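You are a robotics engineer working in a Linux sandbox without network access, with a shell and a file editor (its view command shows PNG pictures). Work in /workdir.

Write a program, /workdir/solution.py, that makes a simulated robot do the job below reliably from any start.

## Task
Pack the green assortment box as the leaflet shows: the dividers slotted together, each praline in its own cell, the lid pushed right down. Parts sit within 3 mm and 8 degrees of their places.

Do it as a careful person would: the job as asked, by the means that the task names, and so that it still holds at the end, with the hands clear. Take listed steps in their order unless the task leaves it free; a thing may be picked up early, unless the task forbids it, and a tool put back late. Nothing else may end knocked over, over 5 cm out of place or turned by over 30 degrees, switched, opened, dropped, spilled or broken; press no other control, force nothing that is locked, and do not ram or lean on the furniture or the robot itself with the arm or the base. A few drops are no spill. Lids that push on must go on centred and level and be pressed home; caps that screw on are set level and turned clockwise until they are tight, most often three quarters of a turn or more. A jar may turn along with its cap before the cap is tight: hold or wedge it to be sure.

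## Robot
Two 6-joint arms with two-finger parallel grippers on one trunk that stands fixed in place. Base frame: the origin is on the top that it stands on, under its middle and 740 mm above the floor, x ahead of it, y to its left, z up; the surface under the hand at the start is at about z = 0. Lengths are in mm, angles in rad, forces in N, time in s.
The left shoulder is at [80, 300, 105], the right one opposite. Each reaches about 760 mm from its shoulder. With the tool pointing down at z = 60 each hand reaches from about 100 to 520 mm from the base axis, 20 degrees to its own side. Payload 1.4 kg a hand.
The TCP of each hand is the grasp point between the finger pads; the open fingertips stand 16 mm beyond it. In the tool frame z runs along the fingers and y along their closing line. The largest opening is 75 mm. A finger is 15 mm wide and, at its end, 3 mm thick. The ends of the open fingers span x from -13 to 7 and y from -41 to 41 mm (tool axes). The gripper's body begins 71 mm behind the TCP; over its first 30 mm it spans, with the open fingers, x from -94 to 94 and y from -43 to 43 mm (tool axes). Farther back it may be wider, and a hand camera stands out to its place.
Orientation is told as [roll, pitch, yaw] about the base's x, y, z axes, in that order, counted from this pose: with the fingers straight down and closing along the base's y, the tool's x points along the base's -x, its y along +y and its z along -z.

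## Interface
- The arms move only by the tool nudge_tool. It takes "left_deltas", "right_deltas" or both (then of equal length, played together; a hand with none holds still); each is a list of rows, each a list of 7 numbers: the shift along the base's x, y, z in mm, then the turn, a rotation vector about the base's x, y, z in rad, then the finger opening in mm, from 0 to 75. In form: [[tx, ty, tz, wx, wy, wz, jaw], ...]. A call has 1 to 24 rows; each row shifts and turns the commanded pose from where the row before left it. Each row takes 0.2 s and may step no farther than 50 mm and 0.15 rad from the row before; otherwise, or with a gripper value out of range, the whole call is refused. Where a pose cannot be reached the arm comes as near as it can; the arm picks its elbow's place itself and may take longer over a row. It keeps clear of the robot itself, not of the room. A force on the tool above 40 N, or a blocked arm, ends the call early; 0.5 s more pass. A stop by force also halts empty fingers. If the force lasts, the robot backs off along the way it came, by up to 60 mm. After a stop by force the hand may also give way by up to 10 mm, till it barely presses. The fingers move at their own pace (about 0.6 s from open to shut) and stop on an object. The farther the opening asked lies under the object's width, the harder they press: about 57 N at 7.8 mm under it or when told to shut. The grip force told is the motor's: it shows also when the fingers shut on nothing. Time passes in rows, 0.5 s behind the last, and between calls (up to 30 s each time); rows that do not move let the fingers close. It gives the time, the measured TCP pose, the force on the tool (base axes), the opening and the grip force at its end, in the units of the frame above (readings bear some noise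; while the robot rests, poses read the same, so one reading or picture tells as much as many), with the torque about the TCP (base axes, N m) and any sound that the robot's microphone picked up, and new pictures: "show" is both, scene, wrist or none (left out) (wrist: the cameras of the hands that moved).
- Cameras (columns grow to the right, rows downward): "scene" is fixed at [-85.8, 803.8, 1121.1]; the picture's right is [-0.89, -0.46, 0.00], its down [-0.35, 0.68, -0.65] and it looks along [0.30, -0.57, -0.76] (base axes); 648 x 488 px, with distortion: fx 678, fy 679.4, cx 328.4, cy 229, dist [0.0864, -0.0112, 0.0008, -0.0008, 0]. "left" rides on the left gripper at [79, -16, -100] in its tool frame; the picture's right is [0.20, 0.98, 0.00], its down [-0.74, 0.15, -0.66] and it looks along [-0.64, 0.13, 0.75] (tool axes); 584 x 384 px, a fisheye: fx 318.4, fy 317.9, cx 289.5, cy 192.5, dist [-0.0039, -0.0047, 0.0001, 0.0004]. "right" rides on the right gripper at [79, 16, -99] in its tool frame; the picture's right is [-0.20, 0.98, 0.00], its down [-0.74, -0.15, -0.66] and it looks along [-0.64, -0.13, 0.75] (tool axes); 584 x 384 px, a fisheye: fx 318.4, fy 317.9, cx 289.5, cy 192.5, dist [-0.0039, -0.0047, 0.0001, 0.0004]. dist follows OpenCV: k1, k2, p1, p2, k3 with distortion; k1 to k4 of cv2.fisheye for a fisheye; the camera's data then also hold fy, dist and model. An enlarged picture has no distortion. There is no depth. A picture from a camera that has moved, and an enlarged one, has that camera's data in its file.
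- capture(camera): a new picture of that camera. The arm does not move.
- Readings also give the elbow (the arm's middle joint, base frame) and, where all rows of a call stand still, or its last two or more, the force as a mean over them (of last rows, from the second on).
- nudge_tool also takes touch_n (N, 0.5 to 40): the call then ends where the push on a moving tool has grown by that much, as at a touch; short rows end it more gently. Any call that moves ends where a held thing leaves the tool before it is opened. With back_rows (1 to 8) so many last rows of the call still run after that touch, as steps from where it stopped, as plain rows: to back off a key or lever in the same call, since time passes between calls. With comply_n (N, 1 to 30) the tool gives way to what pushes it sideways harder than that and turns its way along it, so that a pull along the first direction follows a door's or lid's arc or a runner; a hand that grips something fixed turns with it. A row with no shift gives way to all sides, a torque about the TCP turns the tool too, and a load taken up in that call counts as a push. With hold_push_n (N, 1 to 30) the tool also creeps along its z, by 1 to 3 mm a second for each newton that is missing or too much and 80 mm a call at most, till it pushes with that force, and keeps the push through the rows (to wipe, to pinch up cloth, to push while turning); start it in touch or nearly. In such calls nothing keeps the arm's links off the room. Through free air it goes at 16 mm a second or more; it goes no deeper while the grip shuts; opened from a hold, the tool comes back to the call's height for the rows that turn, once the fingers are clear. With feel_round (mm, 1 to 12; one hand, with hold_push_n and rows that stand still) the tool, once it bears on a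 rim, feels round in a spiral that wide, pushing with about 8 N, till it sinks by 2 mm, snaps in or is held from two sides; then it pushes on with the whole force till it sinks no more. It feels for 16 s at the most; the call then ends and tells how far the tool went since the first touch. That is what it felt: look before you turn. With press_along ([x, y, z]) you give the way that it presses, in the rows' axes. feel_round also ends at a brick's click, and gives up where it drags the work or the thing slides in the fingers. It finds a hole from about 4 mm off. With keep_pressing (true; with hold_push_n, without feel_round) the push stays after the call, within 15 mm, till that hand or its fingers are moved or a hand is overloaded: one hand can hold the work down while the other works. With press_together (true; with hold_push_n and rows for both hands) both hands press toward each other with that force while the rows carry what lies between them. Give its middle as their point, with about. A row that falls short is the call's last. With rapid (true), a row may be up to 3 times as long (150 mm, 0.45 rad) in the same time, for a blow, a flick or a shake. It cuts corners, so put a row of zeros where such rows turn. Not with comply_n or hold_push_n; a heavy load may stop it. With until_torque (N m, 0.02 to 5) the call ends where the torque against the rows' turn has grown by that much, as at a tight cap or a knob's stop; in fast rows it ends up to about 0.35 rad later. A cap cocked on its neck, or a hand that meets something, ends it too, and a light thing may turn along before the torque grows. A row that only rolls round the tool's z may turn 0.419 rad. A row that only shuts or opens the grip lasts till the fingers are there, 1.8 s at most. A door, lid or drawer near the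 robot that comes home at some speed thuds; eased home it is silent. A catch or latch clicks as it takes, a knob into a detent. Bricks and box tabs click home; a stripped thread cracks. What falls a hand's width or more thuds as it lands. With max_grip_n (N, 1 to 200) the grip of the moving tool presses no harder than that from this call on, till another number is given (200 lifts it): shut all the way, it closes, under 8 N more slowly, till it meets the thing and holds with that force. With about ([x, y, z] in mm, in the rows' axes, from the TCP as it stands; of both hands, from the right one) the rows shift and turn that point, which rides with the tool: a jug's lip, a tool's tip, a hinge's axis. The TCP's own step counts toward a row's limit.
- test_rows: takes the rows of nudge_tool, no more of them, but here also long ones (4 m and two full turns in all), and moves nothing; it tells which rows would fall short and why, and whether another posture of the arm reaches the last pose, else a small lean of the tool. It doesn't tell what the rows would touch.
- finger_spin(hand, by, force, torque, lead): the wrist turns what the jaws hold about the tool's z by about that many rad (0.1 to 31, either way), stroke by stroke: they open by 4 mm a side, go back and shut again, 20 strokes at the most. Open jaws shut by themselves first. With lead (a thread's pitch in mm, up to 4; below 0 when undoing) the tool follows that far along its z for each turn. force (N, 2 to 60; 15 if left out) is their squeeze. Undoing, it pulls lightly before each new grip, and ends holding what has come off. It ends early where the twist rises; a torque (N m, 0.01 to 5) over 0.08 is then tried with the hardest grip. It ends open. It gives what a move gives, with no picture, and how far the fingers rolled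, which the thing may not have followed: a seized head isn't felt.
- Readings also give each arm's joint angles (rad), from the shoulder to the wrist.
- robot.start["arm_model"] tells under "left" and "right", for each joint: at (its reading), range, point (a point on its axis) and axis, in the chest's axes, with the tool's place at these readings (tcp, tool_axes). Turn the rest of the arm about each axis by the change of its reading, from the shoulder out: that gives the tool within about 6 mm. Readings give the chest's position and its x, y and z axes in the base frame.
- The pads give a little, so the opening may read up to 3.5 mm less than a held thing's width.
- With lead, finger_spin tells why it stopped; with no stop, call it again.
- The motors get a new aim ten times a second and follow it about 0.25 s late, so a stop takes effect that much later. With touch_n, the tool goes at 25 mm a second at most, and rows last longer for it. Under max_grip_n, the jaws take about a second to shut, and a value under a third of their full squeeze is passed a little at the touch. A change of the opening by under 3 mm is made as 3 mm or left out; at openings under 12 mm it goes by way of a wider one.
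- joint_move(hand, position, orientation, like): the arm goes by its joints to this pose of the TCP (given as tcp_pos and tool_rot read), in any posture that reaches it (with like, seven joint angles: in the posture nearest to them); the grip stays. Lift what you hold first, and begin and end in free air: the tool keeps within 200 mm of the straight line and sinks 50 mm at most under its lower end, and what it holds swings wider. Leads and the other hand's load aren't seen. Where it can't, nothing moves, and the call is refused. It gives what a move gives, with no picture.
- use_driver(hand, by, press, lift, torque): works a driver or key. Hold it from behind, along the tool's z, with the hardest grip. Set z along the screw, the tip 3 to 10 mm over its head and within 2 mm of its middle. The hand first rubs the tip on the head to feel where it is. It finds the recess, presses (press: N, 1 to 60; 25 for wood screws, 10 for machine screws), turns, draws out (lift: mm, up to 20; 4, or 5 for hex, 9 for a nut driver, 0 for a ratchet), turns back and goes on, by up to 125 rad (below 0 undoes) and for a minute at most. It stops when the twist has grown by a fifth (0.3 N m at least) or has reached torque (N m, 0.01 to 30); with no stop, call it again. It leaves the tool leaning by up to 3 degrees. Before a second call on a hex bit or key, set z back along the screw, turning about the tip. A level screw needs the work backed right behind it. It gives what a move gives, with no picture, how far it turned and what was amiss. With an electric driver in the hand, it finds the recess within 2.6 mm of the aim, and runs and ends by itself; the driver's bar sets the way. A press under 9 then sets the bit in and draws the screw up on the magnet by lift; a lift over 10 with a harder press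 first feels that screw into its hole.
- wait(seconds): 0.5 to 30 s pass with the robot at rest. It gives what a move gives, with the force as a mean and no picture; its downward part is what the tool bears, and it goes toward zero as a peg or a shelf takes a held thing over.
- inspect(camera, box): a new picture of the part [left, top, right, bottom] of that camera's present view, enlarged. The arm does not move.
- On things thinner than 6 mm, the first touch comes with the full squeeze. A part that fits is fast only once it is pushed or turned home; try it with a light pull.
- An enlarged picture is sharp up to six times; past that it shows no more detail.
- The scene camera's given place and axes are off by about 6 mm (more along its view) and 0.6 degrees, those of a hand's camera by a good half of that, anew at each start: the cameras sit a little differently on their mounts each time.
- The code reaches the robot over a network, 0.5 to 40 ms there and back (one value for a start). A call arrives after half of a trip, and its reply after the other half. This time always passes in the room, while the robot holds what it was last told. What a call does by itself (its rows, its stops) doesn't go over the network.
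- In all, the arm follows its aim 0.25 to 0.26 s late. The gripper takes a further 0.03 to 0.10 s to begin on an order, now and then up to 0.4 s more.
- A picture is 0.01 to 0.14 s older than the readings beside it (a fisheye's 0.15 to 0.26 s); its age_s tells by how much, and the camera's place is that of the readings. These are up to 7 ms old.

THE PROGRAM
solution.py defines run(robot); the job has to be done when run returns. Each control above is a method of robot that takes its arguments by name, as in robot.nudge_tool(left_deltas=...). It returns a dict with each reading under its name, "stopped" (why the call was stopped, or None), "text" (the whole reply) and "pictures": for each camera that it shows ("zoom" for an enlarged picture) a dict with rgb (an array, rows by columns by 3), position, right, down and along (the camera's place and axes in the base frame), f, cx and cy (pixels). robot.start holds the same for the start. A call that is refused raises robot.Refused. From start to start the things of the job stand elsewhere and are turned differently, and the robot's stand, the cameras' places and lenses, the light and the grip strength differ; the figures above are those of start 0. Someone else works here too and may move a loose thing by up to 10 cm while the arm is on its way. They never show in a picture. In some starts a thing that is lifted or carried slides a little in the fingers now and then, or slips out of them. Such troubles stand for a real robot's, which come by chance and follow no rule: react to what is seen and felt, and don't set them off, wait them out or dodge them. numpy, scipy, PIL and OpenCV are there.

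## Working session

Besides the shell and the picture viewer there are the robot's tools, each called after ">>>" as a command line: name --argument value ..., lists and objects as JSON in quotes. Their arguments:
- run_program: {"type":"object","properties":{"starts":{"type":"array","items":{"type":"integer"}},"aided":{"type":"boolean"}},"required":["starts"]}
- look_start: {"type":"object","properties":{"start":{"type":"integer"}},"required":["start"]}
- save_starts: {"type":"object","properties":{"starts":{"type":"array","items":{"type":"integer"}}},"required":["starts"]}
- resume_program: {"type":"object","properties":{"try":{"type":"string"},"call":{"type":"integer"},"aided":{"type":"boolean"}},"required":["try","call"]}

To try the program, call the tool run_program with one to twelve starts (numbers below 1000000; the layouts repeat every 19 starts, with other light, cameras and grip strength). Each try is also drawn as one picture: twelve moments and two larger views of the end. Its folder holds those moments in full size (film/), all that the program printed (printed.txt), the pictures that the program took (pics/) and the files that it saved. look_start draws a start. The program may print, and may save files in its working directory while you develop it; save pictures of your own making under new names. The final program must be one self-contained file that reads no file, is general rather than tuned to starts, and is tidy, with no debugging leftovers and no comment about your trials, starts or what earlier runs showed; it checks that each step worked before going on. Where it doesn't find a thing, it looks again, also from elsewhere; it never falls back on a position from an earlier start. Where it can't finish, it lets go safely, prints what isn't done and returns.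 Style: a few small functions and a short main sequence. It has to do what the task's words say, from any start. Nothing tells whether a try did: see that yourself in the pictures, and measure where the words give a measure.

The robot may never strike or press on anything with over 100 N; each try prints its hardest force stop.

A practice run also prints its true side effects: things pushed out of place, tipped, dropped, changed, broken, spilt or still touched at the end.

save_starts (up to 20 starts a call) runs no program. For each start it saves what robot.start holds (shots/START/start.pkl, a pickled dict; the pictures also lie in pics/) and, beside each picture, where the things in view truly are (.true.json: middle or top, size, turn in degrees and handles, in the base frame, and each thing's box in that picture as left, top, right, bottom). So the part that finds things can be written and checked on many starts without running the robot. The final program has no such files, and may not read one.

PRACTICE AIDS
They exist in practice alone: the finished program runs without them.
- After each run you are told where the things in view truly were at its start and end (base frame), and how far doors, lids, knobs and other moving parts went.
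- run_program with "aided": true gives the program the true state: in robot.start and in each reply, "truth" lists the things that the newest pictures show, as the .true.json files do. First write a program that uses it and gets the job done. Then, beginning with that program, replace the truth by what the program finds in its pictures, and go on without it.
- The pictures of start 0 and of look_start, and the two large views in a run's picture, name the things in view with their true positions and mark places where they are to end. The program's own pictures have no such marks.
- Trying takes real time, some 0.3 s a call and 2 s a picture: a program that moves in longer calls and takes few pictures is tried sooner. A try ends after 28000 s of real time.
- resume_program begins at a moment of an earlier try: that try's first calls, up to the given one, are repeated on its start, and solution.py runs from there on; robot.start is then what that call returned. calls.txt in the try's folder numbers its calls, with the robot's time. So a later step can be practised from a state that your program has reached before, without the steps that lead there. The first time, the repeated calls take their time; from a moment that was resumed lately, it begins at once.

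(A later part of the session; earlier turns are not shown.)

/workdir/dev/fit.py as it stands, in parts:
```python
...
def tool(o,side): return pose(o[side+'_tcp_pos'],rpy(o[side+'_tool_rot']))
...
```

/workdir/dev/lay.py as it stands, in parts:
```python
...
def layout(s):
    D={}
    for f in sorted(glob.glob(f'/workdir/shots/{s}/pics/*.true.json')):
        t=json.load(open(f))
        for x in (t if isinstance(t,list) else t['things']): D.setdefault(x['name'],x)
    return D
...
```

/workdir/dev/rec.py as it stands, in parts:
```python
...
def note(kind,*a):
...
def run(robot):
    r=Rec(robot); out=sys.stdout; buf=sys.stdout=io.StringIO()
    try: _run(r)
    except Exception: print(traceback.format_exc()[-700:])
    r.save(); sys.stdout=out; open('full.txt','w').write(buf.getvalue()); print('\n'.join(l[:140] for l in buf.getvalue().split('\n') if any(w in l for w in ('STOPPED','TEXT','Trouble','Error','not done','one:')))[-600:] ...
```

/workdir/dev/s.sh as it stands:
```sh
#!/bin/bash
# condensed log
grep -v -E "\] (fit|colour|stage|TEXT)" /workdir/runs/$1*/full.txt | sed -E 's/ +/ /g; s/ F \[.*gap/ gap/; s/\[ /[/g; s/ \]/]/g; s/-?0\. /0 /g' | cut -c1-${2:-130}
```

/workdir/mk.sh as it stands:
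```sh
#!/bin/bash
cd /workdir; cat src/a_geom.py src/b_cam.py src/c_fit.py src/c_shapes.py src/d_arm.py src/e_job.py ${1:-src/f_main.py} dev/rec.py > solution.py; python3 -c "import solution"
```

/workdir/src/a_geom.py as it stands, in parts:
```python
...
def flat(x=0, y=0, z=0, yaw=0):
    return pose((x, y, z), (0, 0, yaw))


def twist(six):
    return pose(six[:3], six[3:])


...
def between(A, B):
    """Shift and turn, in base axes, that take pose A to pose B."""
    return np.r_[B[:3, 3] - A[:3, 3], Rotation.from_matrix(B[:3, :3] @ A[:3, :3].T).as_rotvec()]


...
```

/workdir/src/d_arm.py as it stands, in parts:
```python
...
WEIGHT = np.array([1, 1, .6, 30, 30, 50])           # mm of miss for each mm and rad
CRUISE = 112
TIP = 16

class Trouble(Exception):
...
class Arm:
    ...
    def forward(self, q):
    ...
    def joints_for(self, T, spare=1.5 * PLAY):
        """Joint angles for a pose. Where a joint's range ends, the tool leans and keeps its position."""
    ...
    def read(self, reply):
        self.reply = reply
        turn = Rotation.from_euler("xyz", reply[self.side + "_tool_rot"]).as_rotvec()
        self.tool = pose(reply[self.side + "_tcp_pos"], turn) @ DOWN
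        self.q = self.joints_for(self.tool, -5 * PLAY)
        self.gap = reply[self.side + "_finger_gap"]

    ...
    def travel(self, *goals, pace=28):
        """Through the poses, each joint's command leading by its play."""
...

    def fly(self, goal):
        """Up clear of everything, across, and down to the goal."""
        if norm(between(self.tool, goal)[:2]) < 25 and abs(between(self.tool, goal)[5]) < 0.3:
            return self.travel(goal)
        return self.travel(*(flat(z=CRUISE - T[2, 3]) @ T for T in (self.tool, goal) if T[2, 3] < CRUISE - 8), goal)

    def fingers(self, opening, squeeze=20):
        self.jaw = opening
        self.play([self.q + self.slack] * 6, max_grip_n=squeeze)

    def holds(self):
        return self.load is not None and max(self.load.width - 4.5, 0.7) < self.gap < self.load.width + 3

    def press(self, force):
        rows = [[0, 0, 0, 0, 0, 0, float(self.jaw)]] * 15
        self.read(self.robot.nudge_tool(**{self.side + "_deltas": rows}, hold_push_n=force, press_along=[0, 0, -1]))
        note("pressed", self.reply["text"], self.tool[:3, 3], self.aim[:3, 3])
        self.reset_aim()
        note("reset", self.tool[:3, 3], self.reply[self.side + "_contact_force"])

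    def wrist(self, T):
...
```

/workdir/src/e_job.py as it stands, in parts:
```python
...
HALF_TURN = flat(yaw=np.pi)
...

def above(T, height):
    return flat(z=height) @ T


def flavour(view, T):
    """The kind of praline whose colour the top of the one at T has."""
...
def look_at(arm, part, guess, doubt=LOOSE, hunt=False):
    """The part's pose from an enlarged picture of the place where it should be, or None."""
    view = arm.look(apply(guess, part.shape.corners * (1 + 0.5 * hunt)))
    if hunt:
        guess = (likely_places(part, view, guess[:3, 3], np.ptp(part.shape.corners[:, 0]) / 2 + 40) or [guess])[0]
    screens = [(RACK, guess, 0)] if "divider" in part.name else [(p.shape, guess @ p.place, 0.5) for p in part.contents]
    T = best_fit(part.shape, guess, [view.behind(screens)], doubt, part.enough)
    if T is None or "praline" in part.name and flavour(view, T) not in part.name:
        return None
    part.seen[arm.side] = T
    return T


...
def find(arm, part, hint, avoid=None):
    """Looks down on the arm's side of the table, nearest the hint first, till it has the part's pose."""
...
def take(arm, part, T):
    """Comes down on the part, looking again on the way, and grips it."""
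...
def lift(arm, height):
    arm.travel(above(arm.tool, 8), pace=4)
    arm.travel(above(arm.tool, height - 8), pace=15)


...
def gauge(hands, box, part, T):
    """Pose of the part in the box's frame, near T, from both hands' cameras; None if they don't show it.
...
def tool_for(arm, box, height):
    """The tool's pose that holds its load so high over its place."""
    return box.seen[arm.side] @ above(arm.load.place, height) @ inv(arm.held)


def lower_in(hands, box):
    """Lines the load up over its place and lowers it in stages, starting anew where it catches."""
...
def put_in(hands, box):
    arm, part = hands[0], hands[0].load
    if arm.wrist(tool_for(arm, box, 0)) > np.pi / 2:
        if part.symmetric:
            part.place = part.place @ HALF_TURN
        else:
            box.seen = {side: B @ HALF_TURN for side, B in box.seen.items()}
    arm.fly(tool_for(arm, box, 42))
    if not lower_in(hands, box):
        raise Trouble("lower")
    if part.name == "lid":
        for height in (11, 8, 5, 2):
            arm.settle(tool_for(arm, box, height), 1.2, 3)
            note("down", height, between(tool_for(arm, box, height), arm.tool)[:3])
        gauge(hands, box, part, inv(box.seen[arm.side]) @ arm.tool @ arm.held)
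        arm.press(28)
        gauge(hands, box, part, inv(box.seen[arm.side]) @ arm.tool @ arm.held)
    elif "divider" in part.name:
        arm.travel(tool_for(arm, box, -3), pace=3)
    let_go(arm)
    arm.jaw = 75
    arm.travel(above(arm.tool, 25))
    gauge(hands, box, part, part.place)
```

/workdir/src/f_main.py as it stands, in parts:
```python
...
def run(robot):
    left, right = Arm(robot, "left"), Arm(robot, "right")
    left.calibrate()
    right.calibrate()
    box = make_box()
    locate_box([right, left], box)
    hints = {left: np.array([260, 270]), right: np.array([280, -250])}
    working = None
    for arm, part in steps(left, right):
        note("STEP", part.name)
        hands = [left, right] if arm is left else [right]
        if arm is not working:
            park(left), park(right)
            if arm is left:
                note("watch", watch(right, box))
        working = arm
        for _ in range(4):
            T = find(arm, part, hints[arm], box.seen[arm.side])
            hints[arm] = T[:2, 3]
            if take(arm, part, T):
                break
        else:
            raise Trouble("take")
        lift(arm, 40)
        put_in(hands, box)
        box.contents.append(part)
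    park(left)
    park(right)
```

```bash
cd /workdir && sed -i 's#/workdir/runs/$1\*/full.txt#/workdir/runs/$1/full.txt#' dev/s.sh && dev/s.sh 018_start1 200 | grep -v -E "^(left|right|chest)"
```

```text
[16] STEP lid
[20] watch True
[45] gripped lid gap 16.4 F 23.9 held err [0.2 0.3 0 0 0 0.1]
[51] in box [0 5.6 39.9 2.7 0 2.6] held [-0.8 1. 50.4 -1.3 0.2 -2.1] gap 16.4
[58] in box [-0.7 1.8 18.4 -0.6 0.2 0.1] held [-0.8 1. 50.4 -1.3 0.2 -2.] gap 16.4
[64] in box [-0.3 -1.1 19. -0.2 0.1 -0.1] held [-0.8 1. 50.4 -1.2 0.2 -1.9] gap 16.4
[68] in box [0.8 -0.2 19.9 0.1 -0.1 -0.2] held [-0.8 0.9 50.4 -1.2 0.1 -1.8] gap 16.4
[76] in box [-0.1 0.4 19.1 0.1 0.1 -0.2] held [-0.8 0.9 50.4 -1.2 0.2 -1.7] gap 16.4
[86] in box [-0.6 0.2 13.8 0 0 -0.2] held [-0.8 0.9 50.4 -1.1 0.2 -1.6] gap 16.4
[87] down 11 [-0.12 0.85 -0.96]
[88] down 8 [-0.22 0.81 1.13]
[91] down 5 [-0.22 -1.04 0.83]
[94] down 2 [0.48 1.11 0.42]
[96] in box [-0.2 0.3 2.8 0 -0.2 -0.1] held [-0.9 0.9 50.4 -1.1 0 -1.5] gap 16.4
[97] pressed time: 98.2
[98] reset [273.4 4. 56.7] [-0.7, -0.5, 1.4]
[100] in box [0.6 0.8 -0.5 -0.4 -0.2 -0.2] held [1.4 0.6 50 -0.8 3.3 -1.3] gap 16.4
[106] FINAL lid [0.7 0.7 -0.2 -0.2 -0.2 -0.1] held [1.4 0.6 50 -0.8 3.3 -1.3] gap 75.0
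```

View /workdir/runs/018_start1/film.png

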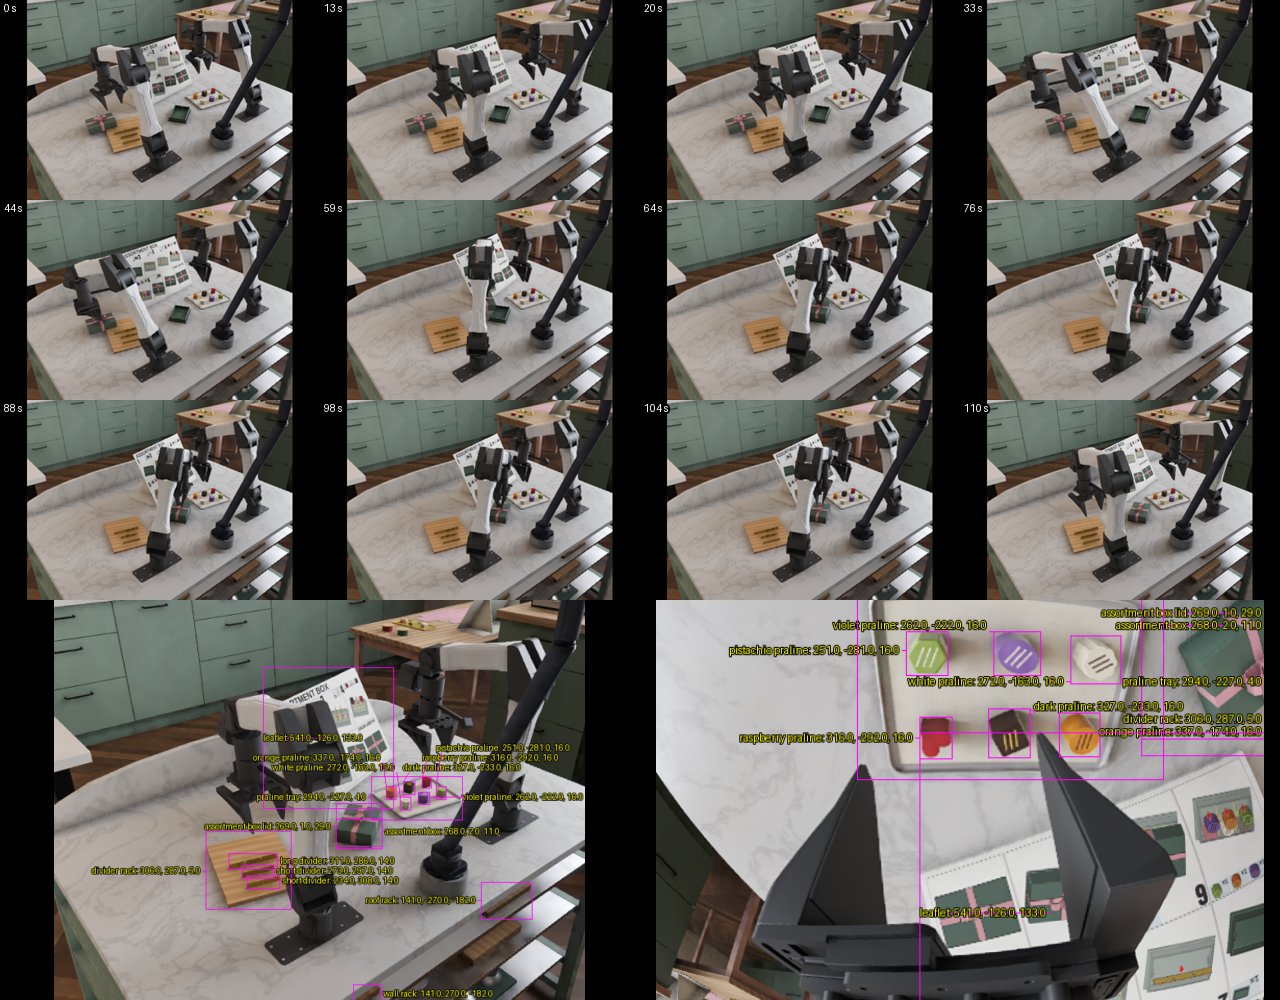

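```bash
cd /workdir && python3 -c "
import cv2,glob,numpy as np
fs=sorted(glob.glob('runs/018_start1/film/*.png'))
ims=[cv2.imread(f) for f in fs]
print(ims[0].shape)
h,w=ims[0].shape[:2]
c=[cv2.resize(im[int(h*.05):int(h*.65),int(w*.3):int(w*.9)],None,fx=1,fy=1) for im in ims]
sel=[0,1,2,3,4,11]
o=np.vstack([np.hstack([c[i] for i in sel[:3]]),np.hstack([c[i] for i in sel[3:]])])
cv2.imwrite('tmp/a.png',o); print(o.shape)
"; head -30 runs/018_start1/calls.txt | cut -c1-150; cat runs/018_start1/printed.txt | tail -20 | cut -c1-300
```

```text
(400, 640, 3)
(480, 1152, 3)
1 0.8 s joint_move
2 0.8 s inspect
3 1.6 s joint_move
4 1.6 s inspect
5 3.7 s nudge_tool
6 5.6 s nudge_tool
7 8.5 s nudge_tool
8 8.5 s capture
9 10.1 s nudge_tool
10 10.1 s inspect
11 12.8 s nudge_tool
12 15.8 s nudge_tool
13 15.8 s capture
14 17.2 s nudge_tool
15 17.2 s inspect
16 20.0 s nudge_tool
17 21.1 s nudge_tool
18 22.3 s nudge_tool
19 24.4 s nudge_tool
20 24.4 s inspect
21 26.1 s nudge_tool
22 26.1 s capture
23 27.6 s nudge_tool
24 27.6 s capture
25 30.2 s nudge_tool
26 30.2 s inspect
27 33.3 s nudge_tool
28 33.3 s inspect
29 35.0 s nudge_tool
30 36.4 s nudge_tool
```

View /workdir/tmp/a.png

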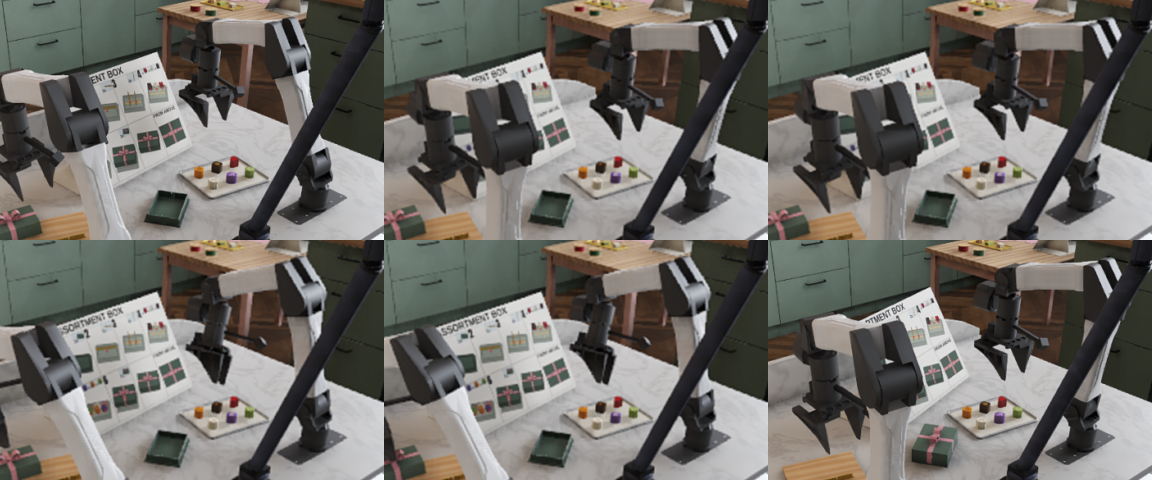

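```bash
cd /workdir && cat dev/lay.py; python3 -c "
import pickle,numpy as np
L=pickle.load(open('runs/018_start1/log.pkl','rb'))
for i in range(43,54):
    n,k,o=L[i]
    print(i,n,o.get('time'),o.get('left_tcp_pos'),o.get('left_tool_rot'),o.get('left_contact_force'),o.get('stopped'))
n,k,o=L[49]
for i in (47,48,49):
    n,k,o=L[i]
    if n=='nudge_tool':
        p=np.array(L[i-1][2]['left_tcp_pos'])+np.cumsum(np.array(k['left_deltas'])[:,:3],0); print(i,p.round())
for t in L[0][2]['truth']: print(t)
"; cat runs/018_start1/printed.txt | head
```

```text
import json,glob,numpy as np,cv2
def layout(s):
    D={}
    for f in sorted(glob.glob(f'/workdir/shots/{s}/pics/*.true.json')):
        t=json.load(open(f))
        for x in (t if isinstance(t,list) else t['things']): D.setdefault(x['name'],x)
    return D
if __name__=='__main__':
  tiles=[]
  for s in range(19):
    D=layout(s); im=np.full((330,450,3),255,np.uint8); P=lambda p:np.int32(np.c_[225-np.array(p)[...,1].ravel()/2.2,320-np.array(p)[...,0].ravel()/2.2])
    for n,x in D.items():
        if 'roof' in n or 'size' not in x or 'yaw' not in x: continue
        a=np.radians(x['yaw']); R=np.array([[np.cos(a),-np.sin(a)],[np.sin(a),np.cos(a)]]); h=np.array(x['size'][:2])/2
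        c=np.array([[1,1],[-1,1],[-1,-1],[1,-1]])*h@R.T+x['centre'][:2]
        cv2.polylines(im,[P(c)],True,(0,150,0) if n=='assortment box' else (0,0,0),2 if n=='assortment box' else 1)
    for y in (300,-300): cv2.circle(im,tuple(P([60,y])[0]),int(375/2.2),(255,150,150)); cv2.circle(im,tuple(P([60,y])[0]),20,(0,0,0))
    cv2.circle(im,tuple(P([0,0])[0]),22,(0,0,0)); b=D['assortment box']['centre']
    cv2.putText(im,f'{s} L{np.hypot(b[0]-60,b[1]-300):.0f} R{np.hypot(b[0]-60,b[1]+300):.0f}',(5,18),0,.55,(0,0,255),1); tiles.append(im)
  tiles.append(tiles[0]*0)
  cv2.imwrite('/workdir/tmp/a.png',np.vstack([np.hstack(tiles[i:i+4]) for i in range(0,20,4)]))
43 nudge_tool 47.7 [423.5, 351.5, 52.5] [0.124, 0.028, 1.297] [-1.8, -1.2, -1.7] None
44 nudge_tool 48.7 [424.3, 352.0, 53.1] [0.122, 0.024, 1.297] [1.2, 0.0, 0.1] None
45 nudge_tool 50.4 [424.3, 351.6, 53.0] [0.122, 0.024, 1.297] [-0.7, 0.3, -0.2] None
46 nudge_tool 51.9 [423.0, 351.7, 56.8] [0.129, 0.028, 1.296] [1.1, 0.4, -1.1] None
47 nudge_tool 53.4 [423.2, 352.0, 85.3] [0.131, 0.03, 1.299] [-0.6, -0.9, -2.0] None
48 nudge_tool 58.8 [327.7, 53.6, 110.9] [0.082, 0.007, -0.562] [-4.6, 6.1, -2.4] None
49 nudge_tool 60.9 [274.7, 7.0, 97.1] [0.066, 0.023, -0.956] [0.5, 0.3, -0.1] None
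50 inspect None None None None None
51 inspect None None None None None
52 nudge_tool 62.6 [271.6, 6.7, 80.9] [0.026, 0.028, -0.998] [1.1, -1.6, 1.1] None
53 nudge_tool 63.5 [272.6, 7.8, 75.5] [0.023, 0.028, -1.004] [-1.3, 2.4, -2.2] None
47 [[422. 352.  75.]
 [421. 352.  85.]
 [420. 351.  96.]
 [420. 351.  96.]
 [421. 352.  85.]]
48 [[421. 351. 120.]
 [427. 337. 111.]
 [432. 323. 101.]
 [431. 308. 101.]
 [431. 293. 102.]
 [430. 279. 102.]
 [428. 264. 102.]
 [426. 250. 102.]
 [423. 235. 102.]
 [420. 221. 102.]
 [416. 207. 102.]
 [412. 193. 102.]
 [407. 180. 102.]
 [402. 166. 102.]
 [396. 153. 102.]
 [390. 140. 102.]
 [384. 128. 102.]
 [377. 115. 102.]
 [370. 103. 102.]
 [362.  91. 102.]
 [354.  80. 102.]
 [346.  68. 102.]
 [337.  57. 102.]
 [328.  47. 102.]]
49 [[318.  43. 111.]
 [308.  33. 111.]
 [298.  23. 111.]
 [288.  14. 111.]
 [277.   4. 111.]
 [272.  11. 106.]
 [272.  11. 106.]
 [272.  11. 103.]]
{'name': 'assortment box', 'centre': [268.0, 1.0, 11.0], 'size': [127.0, 89.0, 21.0], 'yaw': 126.0, 'tilt': 0, 'foot_top_z': [0.0, 21.0]}
{'name': 'long divider', 'centre': [311.0, 286.0, 14.0], 'size': [111.0, 2.0, 17.0], 'yaw': -106.0, 'tilt': 0, 'foot_top_z': [5.0, 22.0]}
{'name': 'short divider', 'centre': [234.0, 308.0, 14.0], 'size': [73.0, 2.0, 17.0], 'yaw': -106.0, 'tilt': 0, 'foot_top_z': [5.0, 22.0]}
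{'name': 'short divider', 'centre': [273.0, 297.0, 14.0], 'size': [73.0, 2.0, 17.0], 'yaw': -106.0, 'tilt': 0, 'foot_top_z': [5.0, 22.0]}
{'name': 'dark praline', 'centre': [327.0, -233.0, 16.0], 'size': [24.0, 24.0, 24.0], 'yaw': -72.0, 'tilt': 0, 'foot_top_z': [4.0, 28.0]}
{'name': 'white praline', 'centre': [272.0, -163.0, 16.0], 'size': [27.0, 27.0, 24.0], 'yaw': -140.0, 'tilt': 0, 'foot_top_z': [4.0, 28.0]}
{'name': 'raspberry praline', 'centre': [316.0, -292.0, 16.0], 'size': [26.0, 24.0, 24.0], 'yaw': -55.0, 'tilt': 0, 'foot_top_z': [4.0, 28.0]}
{'name': 'pistachio praline', 'centre': [251.0, -281.0, 16.0], 'size': [28.0, 24.0, 24.0], 'yaw': -106.0, 'tilt': 0, 'foot_top_z': [4.0, 28.0]}
{'name': 'orange praline', 'centre': [337.0, -174.0, 16.0], 'size': [26.0, 26.0, 24.0], 'yaw': -89.0, 'tilt': 0, 'foot_top_z': [4.0, 28.0]}
{'name': 'violet praline', 'centre': [262.0, -222.0, 16.0], 'size': [29.0, 23.0, 24.0], 'yaw': -123.0, 'tilt': 0, 'foot_top_z': [4.0, 28.0]}
{'name': 'assortment box lid', 'centre': [425.0, 353.0, 32.0], 'size': [126.0, 88.0, 50.0], 'yaw': 76.0, 'tilt': 5, 'foot_top_z': [0.0, 64.0]}
{'name': 'divider rack', 'centre': [306.0, 287.0, 5.0], 'size': [170.0, 220.0, 10.0], 'yaw': -106.0, 'tilt': 0, 'foot_top_z': [0.0, 10.0]}
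{'name': 'praline tray', 'centre': [294.0, -227.0, 4.0], 'size': [200.0, 160.0, 8.0], 'yaw': -100.0, 'tilt': 0, 'foot_top_z': [0.0, 8.0]}
{'name': 'leaflet', 'centre': [546.0, -66.0, 133.0], 'size': [420.0, 193.0, 265.0], 'yaw': -82.0, 'tilt': 0, 'foot_top_z': [0.0, 265.0]}
{'name': 'wall rack', 'centre': [141.0, 270.0, -182.0], 'size': [170.0, 300.0, 16.0], 'yaw': -90.0, 'tilt': 0, 'foot_top_z': [-190.0, -174.0]}
{'name': 'roof rack', 'centre': [141.0, -270.0, -182.0], 'size': [180.0, 300.0, 16.0], 'yaw': -90.0, 'tilt': 0, 'foot_top_z': [-190.0, -174.0]}
```

```bash
cd /workdir && python3 -c "
import sys; sys.path.insert(0,'dev')
from lay import *
for s in range(19):
    D=layout(s); x=D['leaflet']; a=np.radians(x['yaw']); R=np.array([[np.cos(a),-np.sin(a)],[np.sin(a),np.cos(a)]]); h=np.array(x['size'][:2])/2
    c=np.array([[1,1],[-1,1],[-1,-1],[1,-1]])*h@R.T+x['centre'][:2]
    c=c[np.argsort(c[:,0])[:2]]
    print(s,c.round().tolist(),'box',D['assortment box']['centre'][:2],'lid',D['assortment box lid']['centre'],D['assortment box lid']['tilt'],'tray',D['praline tray']['centre'][:2],'rack',D['divider rack']['centre'][:2])
"; python3 dev/lay.py
```

```text
0 [[437.0, -214.0], [510.0, 200.0]] box [309.0, -24.0] lid [366.0, 378.0, 33.0] 6 tray [306.0, -233.0] rack [281.0, 319.0]
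1 [[421.0, 129.0], [480.0, -287.0]] box [268.0, 1.0] lid [425.0, 353.0, 32.0] 5 tray [294.0, -227.0] rack [306.0, 287.0]
2 [[411.0, 84.0], [440.0, -335.0]] box [243.0, -128.0] lid [340.0, 111.0, 33.0] 7 tray [256.0, -335.0] rack [256.0, 175.0]
3 [[428.0, -231.0], [428.0, 189.0]] box [278.0, -2.0] lid [342.0, 257.0, 35.0] 0 tray [300.0, -236.0] rack [278.0, 238.0]
4 [[419.0, 51.0], [506.0, -359.0]] box [229.0, -77.0] lid [372.0, 195.0, 35.0] 0 tray [306.0, -295.0] rack [306.0, 195.0]
5 [[413.0, -188.0], [457.0, 230.0]] box [296.0, 121.0] lid [396.0, 395.0, 33.0] 6 tray [306.0, -145.0] rack [285.0, 356.0]
6 [[434.0, -79.0], [478.0, 339.0]] box [319.0, 54.0] lid [334.0, 275.0, 35.0] 0 tray [307.0, -173.0] rack [276.0, 306.0]
7 [[435.0, 196.0], [508.0, -218.0]] box [319.0, 69.0] lid [351.0, 352.0, 35.0] 0 tray [304.0, -140.0] rack [286.0, 343.0]
8 [[381.0, -270.0], [447.0, 145.0]] box [249.0, -59.0] lid [327.0, 260.0, 35.0] 0 tray [242.0, -293.0] rack [243.0, 226.0]
9 [[418.0, -391.0], [418.0, 29.0]] box [280.0, -123.0] lid [383.0, 229.0, 32.0] 6 tray [306.0, -345.0] rack [279.0, 166.0]
10 [[411.0, 123.0], [418.0, -297.0]] box [267.0, 14.0] lid [360.0, 259.0, 35.0] 0 tray [300.0, -238.0] rack [301.0, 287.0]
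11 [[455.0, 242.0], [462.0, -178.0]] box [239.0, -3.0] lid [385.0, 166.0, 33.0] 6 tray [298.0, -226.0] rack [306.0, 245.0]
12 [[472.0, -232.0], [472.0, 188.0]] box [304.0, 2.0] lid [403.0, 298.0, 34.0] 8 tray [306.0, -245.0] rack [292.0, 267.0]
13 [[463.0, -281.0], [485.0, 139.0]] box [325.0, 13.0] lid [385.0, 175.0, 33.0] 6 tray [301.0, -237.0] rack [309.0, 254.0]
14 [[419.0, 73.0], [478.0, -343.0]] box [227.0, 57.0] lid [354.0, 306.0, 35.0] 0 tray [305.0, -241.0] rack [292.0, 284.0]
15 [[472.0, -249.0], [472.0, 171.0]] box [258.0, 35.0] lid [390.0, 200.0, 35.0] 0 tray [306.0, -245.0] rack [301.0, 240.0]
16 [[452.0, -96.0], [503.0, 321.0]] box [305.0, 144.0] lid [351.0, 398.0, 35.0] 0 tray [306.0, -145.0] rack [286.0, 385.0]
17 [[450.0, -289.0], [472.0, 131.0]] box [218.0, 38.0] lid [352.0, 235.0, 35.0] 0 tray [302.0, -253.0] rack [292.0, 262.0]
18 [[407.0, 139.0], [443.0, -280.0]] box [292.0, -5.0] lid [401.0, 371.0, 30.0] 7 tray [306.0, -245.0] rack [290.0, 293.0]
```

View /workdir/tmp/a.png

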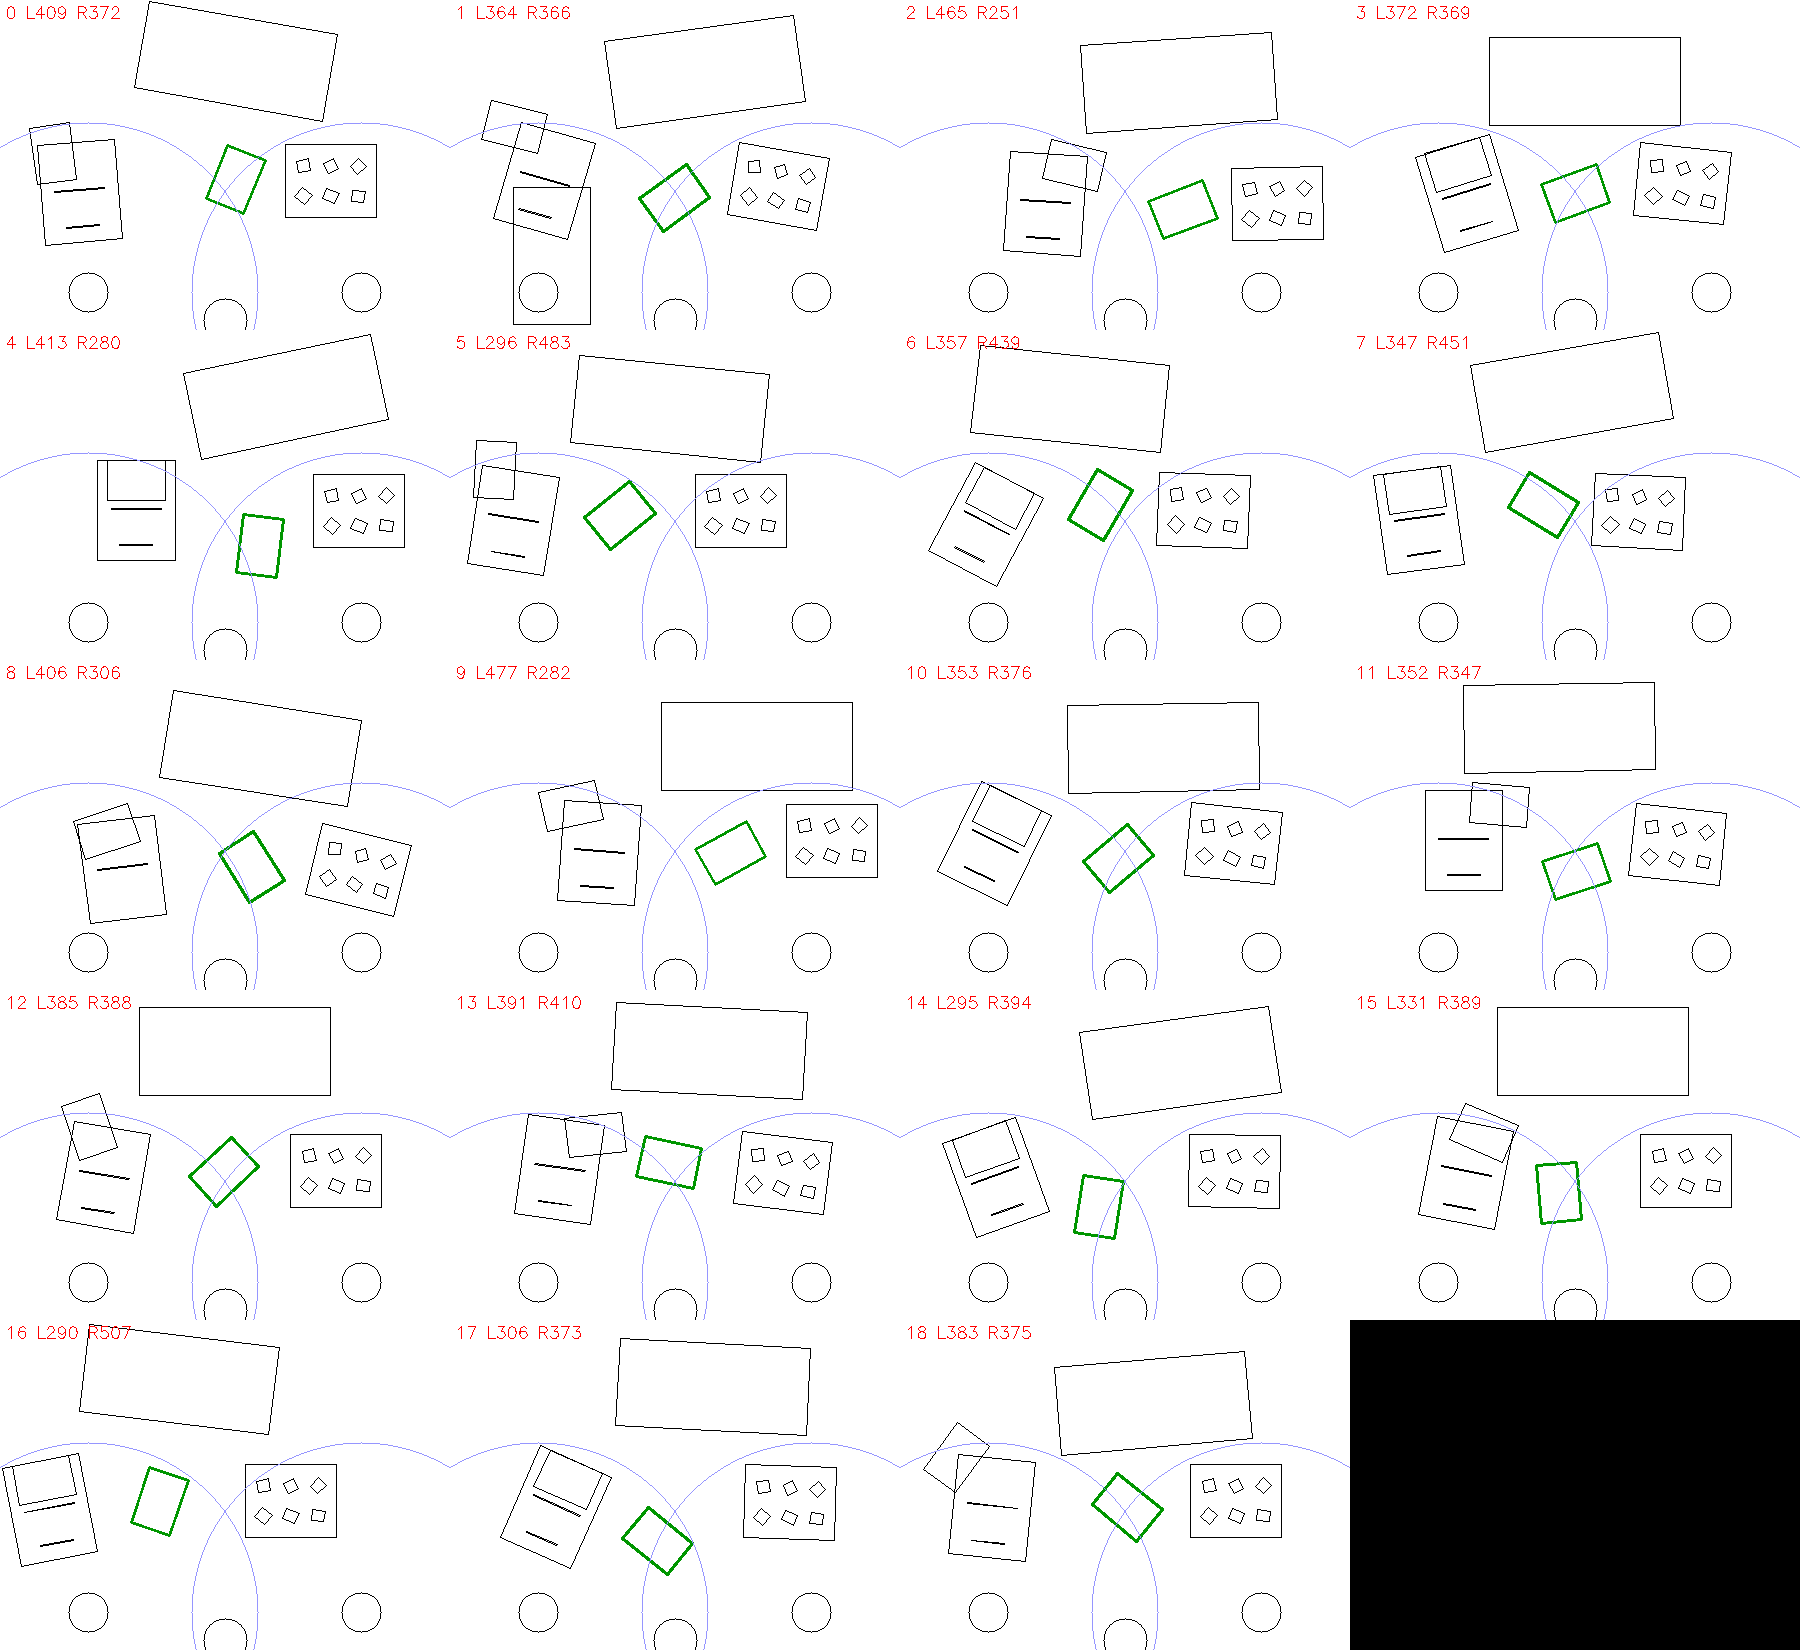

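```bash
cd /workdir && python3 - <<'E'
import re
p='src/d_arm.py'; s=open(p).read()
old=s[s.index('    def fly(self, goal):'):s.index('    def fingers(')]
new='''    def fly(self, goal):
        """Up clear of everything, across by the near side of the table, and down to the goal."""
        step = between(self.tool, goal)
        if norm(step[:2]) < 25 and abs(step[5]) < 0.3:
            return self.travel(goal)
        path = [above(T, max(CRUISE - T[2, 3], 0)) for T in (self.tool, goal)]
        if abs(step[1]) > 120:
            halfway = self.forward(np.mean([self.joints_for(T) for T in path], axis=0))[0]
            path.insert(1, flat(min(NEAR_SIDE - halfway[0, 3], 0)) @ halfway)
        return self.travel(*path, goal)

'''
s=s.replace(old,new).replace("CRUISE = 112\n","CRUISE, NEAR_SIDE = 112, 290\n")
s=s.replace('''        note("pressed", self.reply["text"], self.tool[:3, 3], self.aim[:3, 3])
''','''        note("pressed", self.tool[:3, 3], self.reply[self.side + "_contact_force"])
''').replace('''        note("reset", self.tool[:3, 3], self.reply[self.side + "_contact_force"])
''','')
open(p,'w').write(s)
p='src/a_geom.py'; s=open(p).read()
s=s.replace('''def twist(six):''','''def above(T, height):
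    return flat(z=height) @ T


def twist(six):''')
open(p,'w').write(s)
p='src/e_job.py'; s=open(p).read()
s=s.replace('''def above(T, height):
    return flat(z=height) @ T


''','')
s=s.replace('''    part.seen[arm.side] = T
    return T
''','''    if part.symmetric and any(other[:3, 0] @ T[:3, 0] < 0 for other in part.seen.values()):
        T = T @ HALF_TURN
    part.seen[arm.side] = T
    return T
''')
s=s.replace('''    if not lower_in(hands, box):
        raise Trouble("lower")
''','''    if not (arm.holds() and lower_in(hands, box)):
        return False
''')
s=s.replace('''    gauge(hands, box, part, part.place)
''','''    gauge(hands, box, part, part.place)
    return True
''')
s=s.replace('''            note("down", height, between(tool_for(arm, box, height), arm.tool)[:3])
''','')
open(p,'w').write(s)
p='src/f_main.py'; s=open(p).read()
old=s[s.index("        for _ in range(4):"):s.index("        box.contents.append")]
new='''        hint = hints[arm]
        for _ in range(6):
            if not arm.holds():
                arm.load = None
                T = find(arm, part, hint, box.seen[arm.side])
                hint = T[:2, 3]
                if not take(arm, part, T):
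                    note("RETRY take")
                    continue
                lift(arm, 40)
            if put_in(hands, box):
                break
            note("RETRY put", arm.holds(), arm.tool[:3, 3])
            if arm.holds():
                lift(arm, 40)
                find(arm, box, box.seen[arm.side][:2, 3])
            else:
                hint = arm.tool[:2, 3]
                arm.jaw = 75
                robot.capture(camera="scene")
        else:
            raise Trouble("pack")
'''
s=s.replace(old,new)
open(p,'w').write(s)
p='dev/rec.py'; s=open(p).read()
s=s.replace("('STOPPED','TEXT','Trouble','Error','not done','one:')","('STOPPED','RETRY','Trouble','Error','not done','one:')")
open(p,'w').write(s)
E
./mk.sh
```

```text
(no output)
```

>>> run_program --starts '[0,1,3,4]' --aided true

```text
start 0: the program ran to its end; ended at 468 s after 386 calls; force stops 0; side effects: none; picture: runs/019_start0/film.png
truly, at the start (base frame, mm): assortment box middle [309.0, -24.0, 11.0], turned -22.0 degrees; long divider middle [286.0, 320.0, 14.0], turned -85.0 degrees; short divider middle [206.0, 313.0, 14.0], turned -85.0 degrees; short divider middle [246.0, 316.0, 14.0], turned -85.0 degrees; dark praline middle [339.0, -233.0, 16.0], turned -62.0 degrees; white praline middle [273.0, -173.0, 16.0], turned -130.0 degrees; raspberry praline middle [338.0, -293.0, 16.0], turned -45.0 degrees; pistachio praline middle [272.0, -293.0, 16.0], turned -96.0 degrees; orange praline middle [339.0, -173.0, 16.0], turned -79.0 degrees; violet praline middle [273.0, -233.0, 16.0], turned -113.0 degrees; assortment box lid middle [366.0, 378.0, 33.0], turned 8.0 degrees; praline tray middle [306.0, -233.0, 4.0], turned -90.0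 degrees; divider rack middle [281.0, 319.0, 5.0], turned -85.0 degrees; leaflet middle [569.0, -24.0, 133.0], turned -100.0 degrees
truly, at the end (base frame, mm): assortment box middle [200.0, -22.0, 11.0], turned -21.0 degrees; long divider middle [200.0, -22.0, 13.0], turned 159.0 degrees; short divider middle [217.0, -29.0, 13.0], turned -111.0 degrees; short divider middle [182.0, -15.0, 13.0], turned -111.0 degrees; dark praline middle [339.0, -233.0, 16.0], turned -62.0 degrees; white praline middle [273.0, -173.0, 16.0], turned -130.0 degrees; raspberry praline middle [239.0, -16.0, 16.0], turned -15.0 degrees; pistachio praline middle [272.0, -293.0, 16.0], turned -96.0 degrees; orange praline middle [339.0, -173.0, 16.0], turned -79.0 degrees; violet praline middle [273.0, -233.0, 16.0], turned -113.0 degrees; assortment box lid middle [367.0, 378.0, 33.0], turned 8.0 degrees; praline tray middle [306.0, -233.0, 4.0], turned -90.0 degrees; divider rack middle [282.0, 319.0, 5.0], turned -85.0 degrees; leaflet middle [569.0, -24.0, 133.0], turned -100.0 degrees
[289] STOPPED stopped in row 2 (right hand): the held thing left the tool; the commanded pose is now the measured one [] [241.6 -17.2  63.6]
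[291] RETRY put False [241.2 -17.   63.5]
    raise Trouble(f"the {part.name} is nowhere to be seen")
<run_path>.Trouble: the raspberry praline is nowhere to be seen

start 1: the program ran to its end; ended at 2251 s after 1808 calls; force stops 0; side effects: wj orange is still touched; picture: runs/019_start1/film.png
truly, at the start (base frame, mm): assortment box middle [268.0, 1.0, 11.0], turned 126.0 degrees; long divider middle [311.0, 286.0, 14.0], turned -106.0 degrees; short divider middle [234.0, 308.0, 14.0], turned -106.0 degrees; short divider middle [273.0, 297.0, 14.0], turned -106.0 degrees; dark praline middle [327.0, -233.0, 16.0], turned -72.0 degrees; white praline middle [272.0, -163.0, 16.0], turned -140.0 degrees; raspberry praline middle [316.0, -292.0, 16.0], turned -55.0 degrees; pistachio praline middle [251.0, -281.0, 16.0], turned -106.0 degrees; orange praline middle [337.0, -174.0, 16.0], turned -89.0 degrees; violet praline middle [262.0, -222.0, 16.0], turned -123.0 degrees; assortment box lid middle [425.0, 353.0, 32.0], turned 76.0 degrees; divider rack middle [306.0, 287.0, 5.0], turned -106.0 degrees; praline tray middle [294.0, -227.0, 4.0], turned -100.0 degrees; leaflet middle [546.0, -66.0, 133.0], turned -82.0 degrees; wall rack middle [141.0, 270.0, -182.0], turned -90.0 degrees; roof rack middle [141.0, -270.0, -182.0], turned -90.0 degrees
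truly, at the end (base frame, mm): assortment box middle [271.0, 4.0, 11.0], turned 128.0 degrees; long divider middle [270.0, 5.0, 13.0], turned 128.0 degrees; short divider middle [282.0, -10.0, 13.0], turned 38.0 degrees; short divider middle [259.0, 20.0, 13.0], turned 38.0 degrees; dark praline middle [263.0, 45.0, 16.0], turned -51.0 degrees; white praline middle [286.0, 16.0, 16.0], turned 129.0 degrees; raspberry praline middle [311.0, -16.0, 16.0], turned -54.0 degrees; pistachio praline middle [232.0, 25.0, 16.0], turned 128.0 degrees; orange praline middle [31.0, -418.0, 65.0], turned 94.0 degrees; violet praline middle [261.0, -223.0, 16.0], turned -123.0 degrees; assortment box lid middle [425.0, 354.0, 32.0], turned 75.0 degrees; divider rack middle [304.0, 288.0, 5.0], turned -106.0 degrees; roof rack middle [141.0, -270.0, -182.0], turned -90.0 degrees; praline tray middle [293.0, -228.0, 4.0], turned -100.0 degrees; wall rack middle [141.0, 270.0, -182.0], turned -90.0 degrees; leaflet middle [554.0, -64.0, 133.0], turned -82.0 degrees
rm can: row 1 (row 1: the arm would meet the robot's body; short by
[1800] STOPPED None ["right hand out of reach, approached as far as the arm can: row 1 (row 1: the arm would meet the robot's body; short by
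[1803] STOPPED None ["right hand out of reach, approached as far as the arm can: row 1 (row 1: the arm would meet the robot's body; short by
[1806] STOPPED None ["right hand out of reach, approached as far as the arm can: row 1 (row 1: the arm would meet the robot's body; short by
    raise Trouble(f"the {part.name} is nowhere to be seen")
<run_path>.Trouble: the box is nowhere to be seen

start 3: the program ran to its end; ended at 906 s after 823 calls; force stops 0; side effects: none; picture: runs/019_start3/film.png
truly, at the start (base frame, mm): assortment box middle [278.0, -2.0, 11.0], turned -70.0 degrees; long divider middle [283.0, 239.0, 14.0], turned -73.0 degrees; short divider middle [206.0, 217.0, 14.0], turned -73.0 degrees; short divider middle [245.0, 228.0, 14.0], turned -73.0 degrees; dark praline middle [333.0, -239.0, 16.0], turned -68.0 degrees; white praline middle [273.0, -173.0, 16.0], turned -136.0 degrees; raspberry praline middle [327.0, -299.0, 16.0], turned -51.0 degrees; pistachio praline middle [261.0, -293.0, 16.0], turned -102.0 degrees; orange praline middle [339.0, -180.0, 16.0], turned -85.0 degrees; violet praline middle [268.0, -233.0, 16.0], turned -119.0 degrees; assortment box lid middle [342.0, 257.0, 35.0], turned -73.0 degrees; praline tray middle [300.0, -236.0, 4.0], turned -96.0 degrees; divider rack middle [278.0, 238.0, 5.0], turned -73.0 degrees; leaflet middle [524.0, -21.0, 133.0], turned -90.0 degrees; roof rack middle [141.0, -270.0, -182.0], turned -90.0 degrees
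truly, at the end (base frame, mm): assortment box middle [277.0, -3.0, 11.0], turned -70.0 degrees; long divider middle [278.0, -3.0, 13.0], turned -70.0 degrees; short divider middle [284.0, -21.0, 13.0], turned 20.0 degrees; dark praline middle [272.0, -47.0, 16.0], turned 111.0 degrees; pistachio praline middle [310.0, -32.0, 16.0], turned -70.0 degrees; orange praline middle [297.0, 2.0, 16.0], turned -69.0 degrees; assortment box lid middle [252.0, 23.0, 44.0], turned -65.0 degrees; praline tray middle [300.0, -236.0, 4.0], turned -96.0 degrees; divider rack middle [280.0, 238.0, 5.0], turned -74.0 degrees; leaflet middle [524.0, -21.0, 133.0], turned -90.0 degrees; roof rack middle [141.0, -270.0, -182.0], turned -90.0 degrees
[290] RETRY put True [232.7  21.5  80. ]
[654] RETRY take
[754] RETRY put True [278.2   6.4 102.6]
[757] STOPPED stopped in row 5 (left hand): the held thing left the tool; the commanded pose is now the measured one [] [231.6  58.7 149.3] 
    raise Trouble(f"the {part.name} is nowhere to be seen")
<run_path>.Trouble: the box is nowhere to be seen

start 4: the program ran to its end; ended at 220 s after 161 calls; force stops 0; side effects: wj long is still touched; picture: runs/019_start4/film.png
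truly, at the start (base frame, mm): assortment box middle [229.0, -77.0, 11.0], turned -7.0 degrees; long divider middle [311.0, 195.0, 14.0], turned -90.0 degrees; short divider middle [231.0, 195.0, 14.0], turned -90.0 degrees; short divider middle [271.0, 195.0, 14.0], turned -90.0 degrees; dark praline middle [339.0, -295.0, 16.0], turned -62.0 degrees; white praline middle [273.0, -235.0, 16.0], turned -130.0 degrees; raspberry praline middle [339.0, -355.0, 16.0], turned -45.0 degrees; pistachio praline middle [273.0, -355.0, 16.0], turned -96.0 degrees; orange praline middle [339.0, -235.0, 16.0], turned -79.0 degrees; violet praline middle [273.0, -295.0, 16.0], turned -113.0 degrees; assortment box lid middle [372.0, 195.0, 35.0], turned -90.0 degrees; praline tray middle [306.0, -295.0, 4.0], turned -90.0 degrees; divider rack middle [306.0, 195.0, 5.0], turned -90.0 degrees; leaflet middle [557.0, -134.0, 133.0], turned -78.0 degrees
truly, at the end (base frame, mm): assortment box middle [206.0, -35.0, 11.0], turned -7.0 degrees; long divider middle [191.0, 1.0, 102.0], turned -66.0 degrees; short divider middle [231.0, 195.0, 14.0], turned -90.0 degrees; short divider middle [271.0, 195.0, 14.0], turned -90.0 degrees; dark praline middle [339.0, -295.0, 16.0], turned -62.0 degrees; white praline middle [273.0, -235.0, 16.0], turned -130.0 degrees; raspberry praline middle [339.0, -355.0, 16.0], turned -45.0 degrees; pistachio praline middle [273.0, -355.0, 16.0], turned -96.0 degrees; orange praline middle [339.0, -235.0, 16.0], turned -79.0 degrees; violet praline middle [273.0, -295.0, 16.0], turned -113.0 degrees; assortment box lid middle [372.0, 195.0, 35.0], turned -90.0 degrees; praline tray middle [306.0, -295.0, 4.0], turned -90.0 degrees; divider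 rack middle [306.0, 195.0, 5.0], turned -90.0 degrees; leaflet middle [557.0, -134.0, 133.0], turned -78.0 degrees
[110] RETRY put True [210.7 -27.   72.6]
[119] RETRY put True [209.5 -28.7  73.8]
[128] RETRY put True [210.5 -26.4  71.8]
[137] RETRY put True [209.7 -28.8  70.8]
[146] RETRY put True [209.1 -27.2  71.8]
[155] RETRY put True [210.1 -28.2  73.1]
    raise Trouble("pack")
<run_path>.Trouble: pack
```

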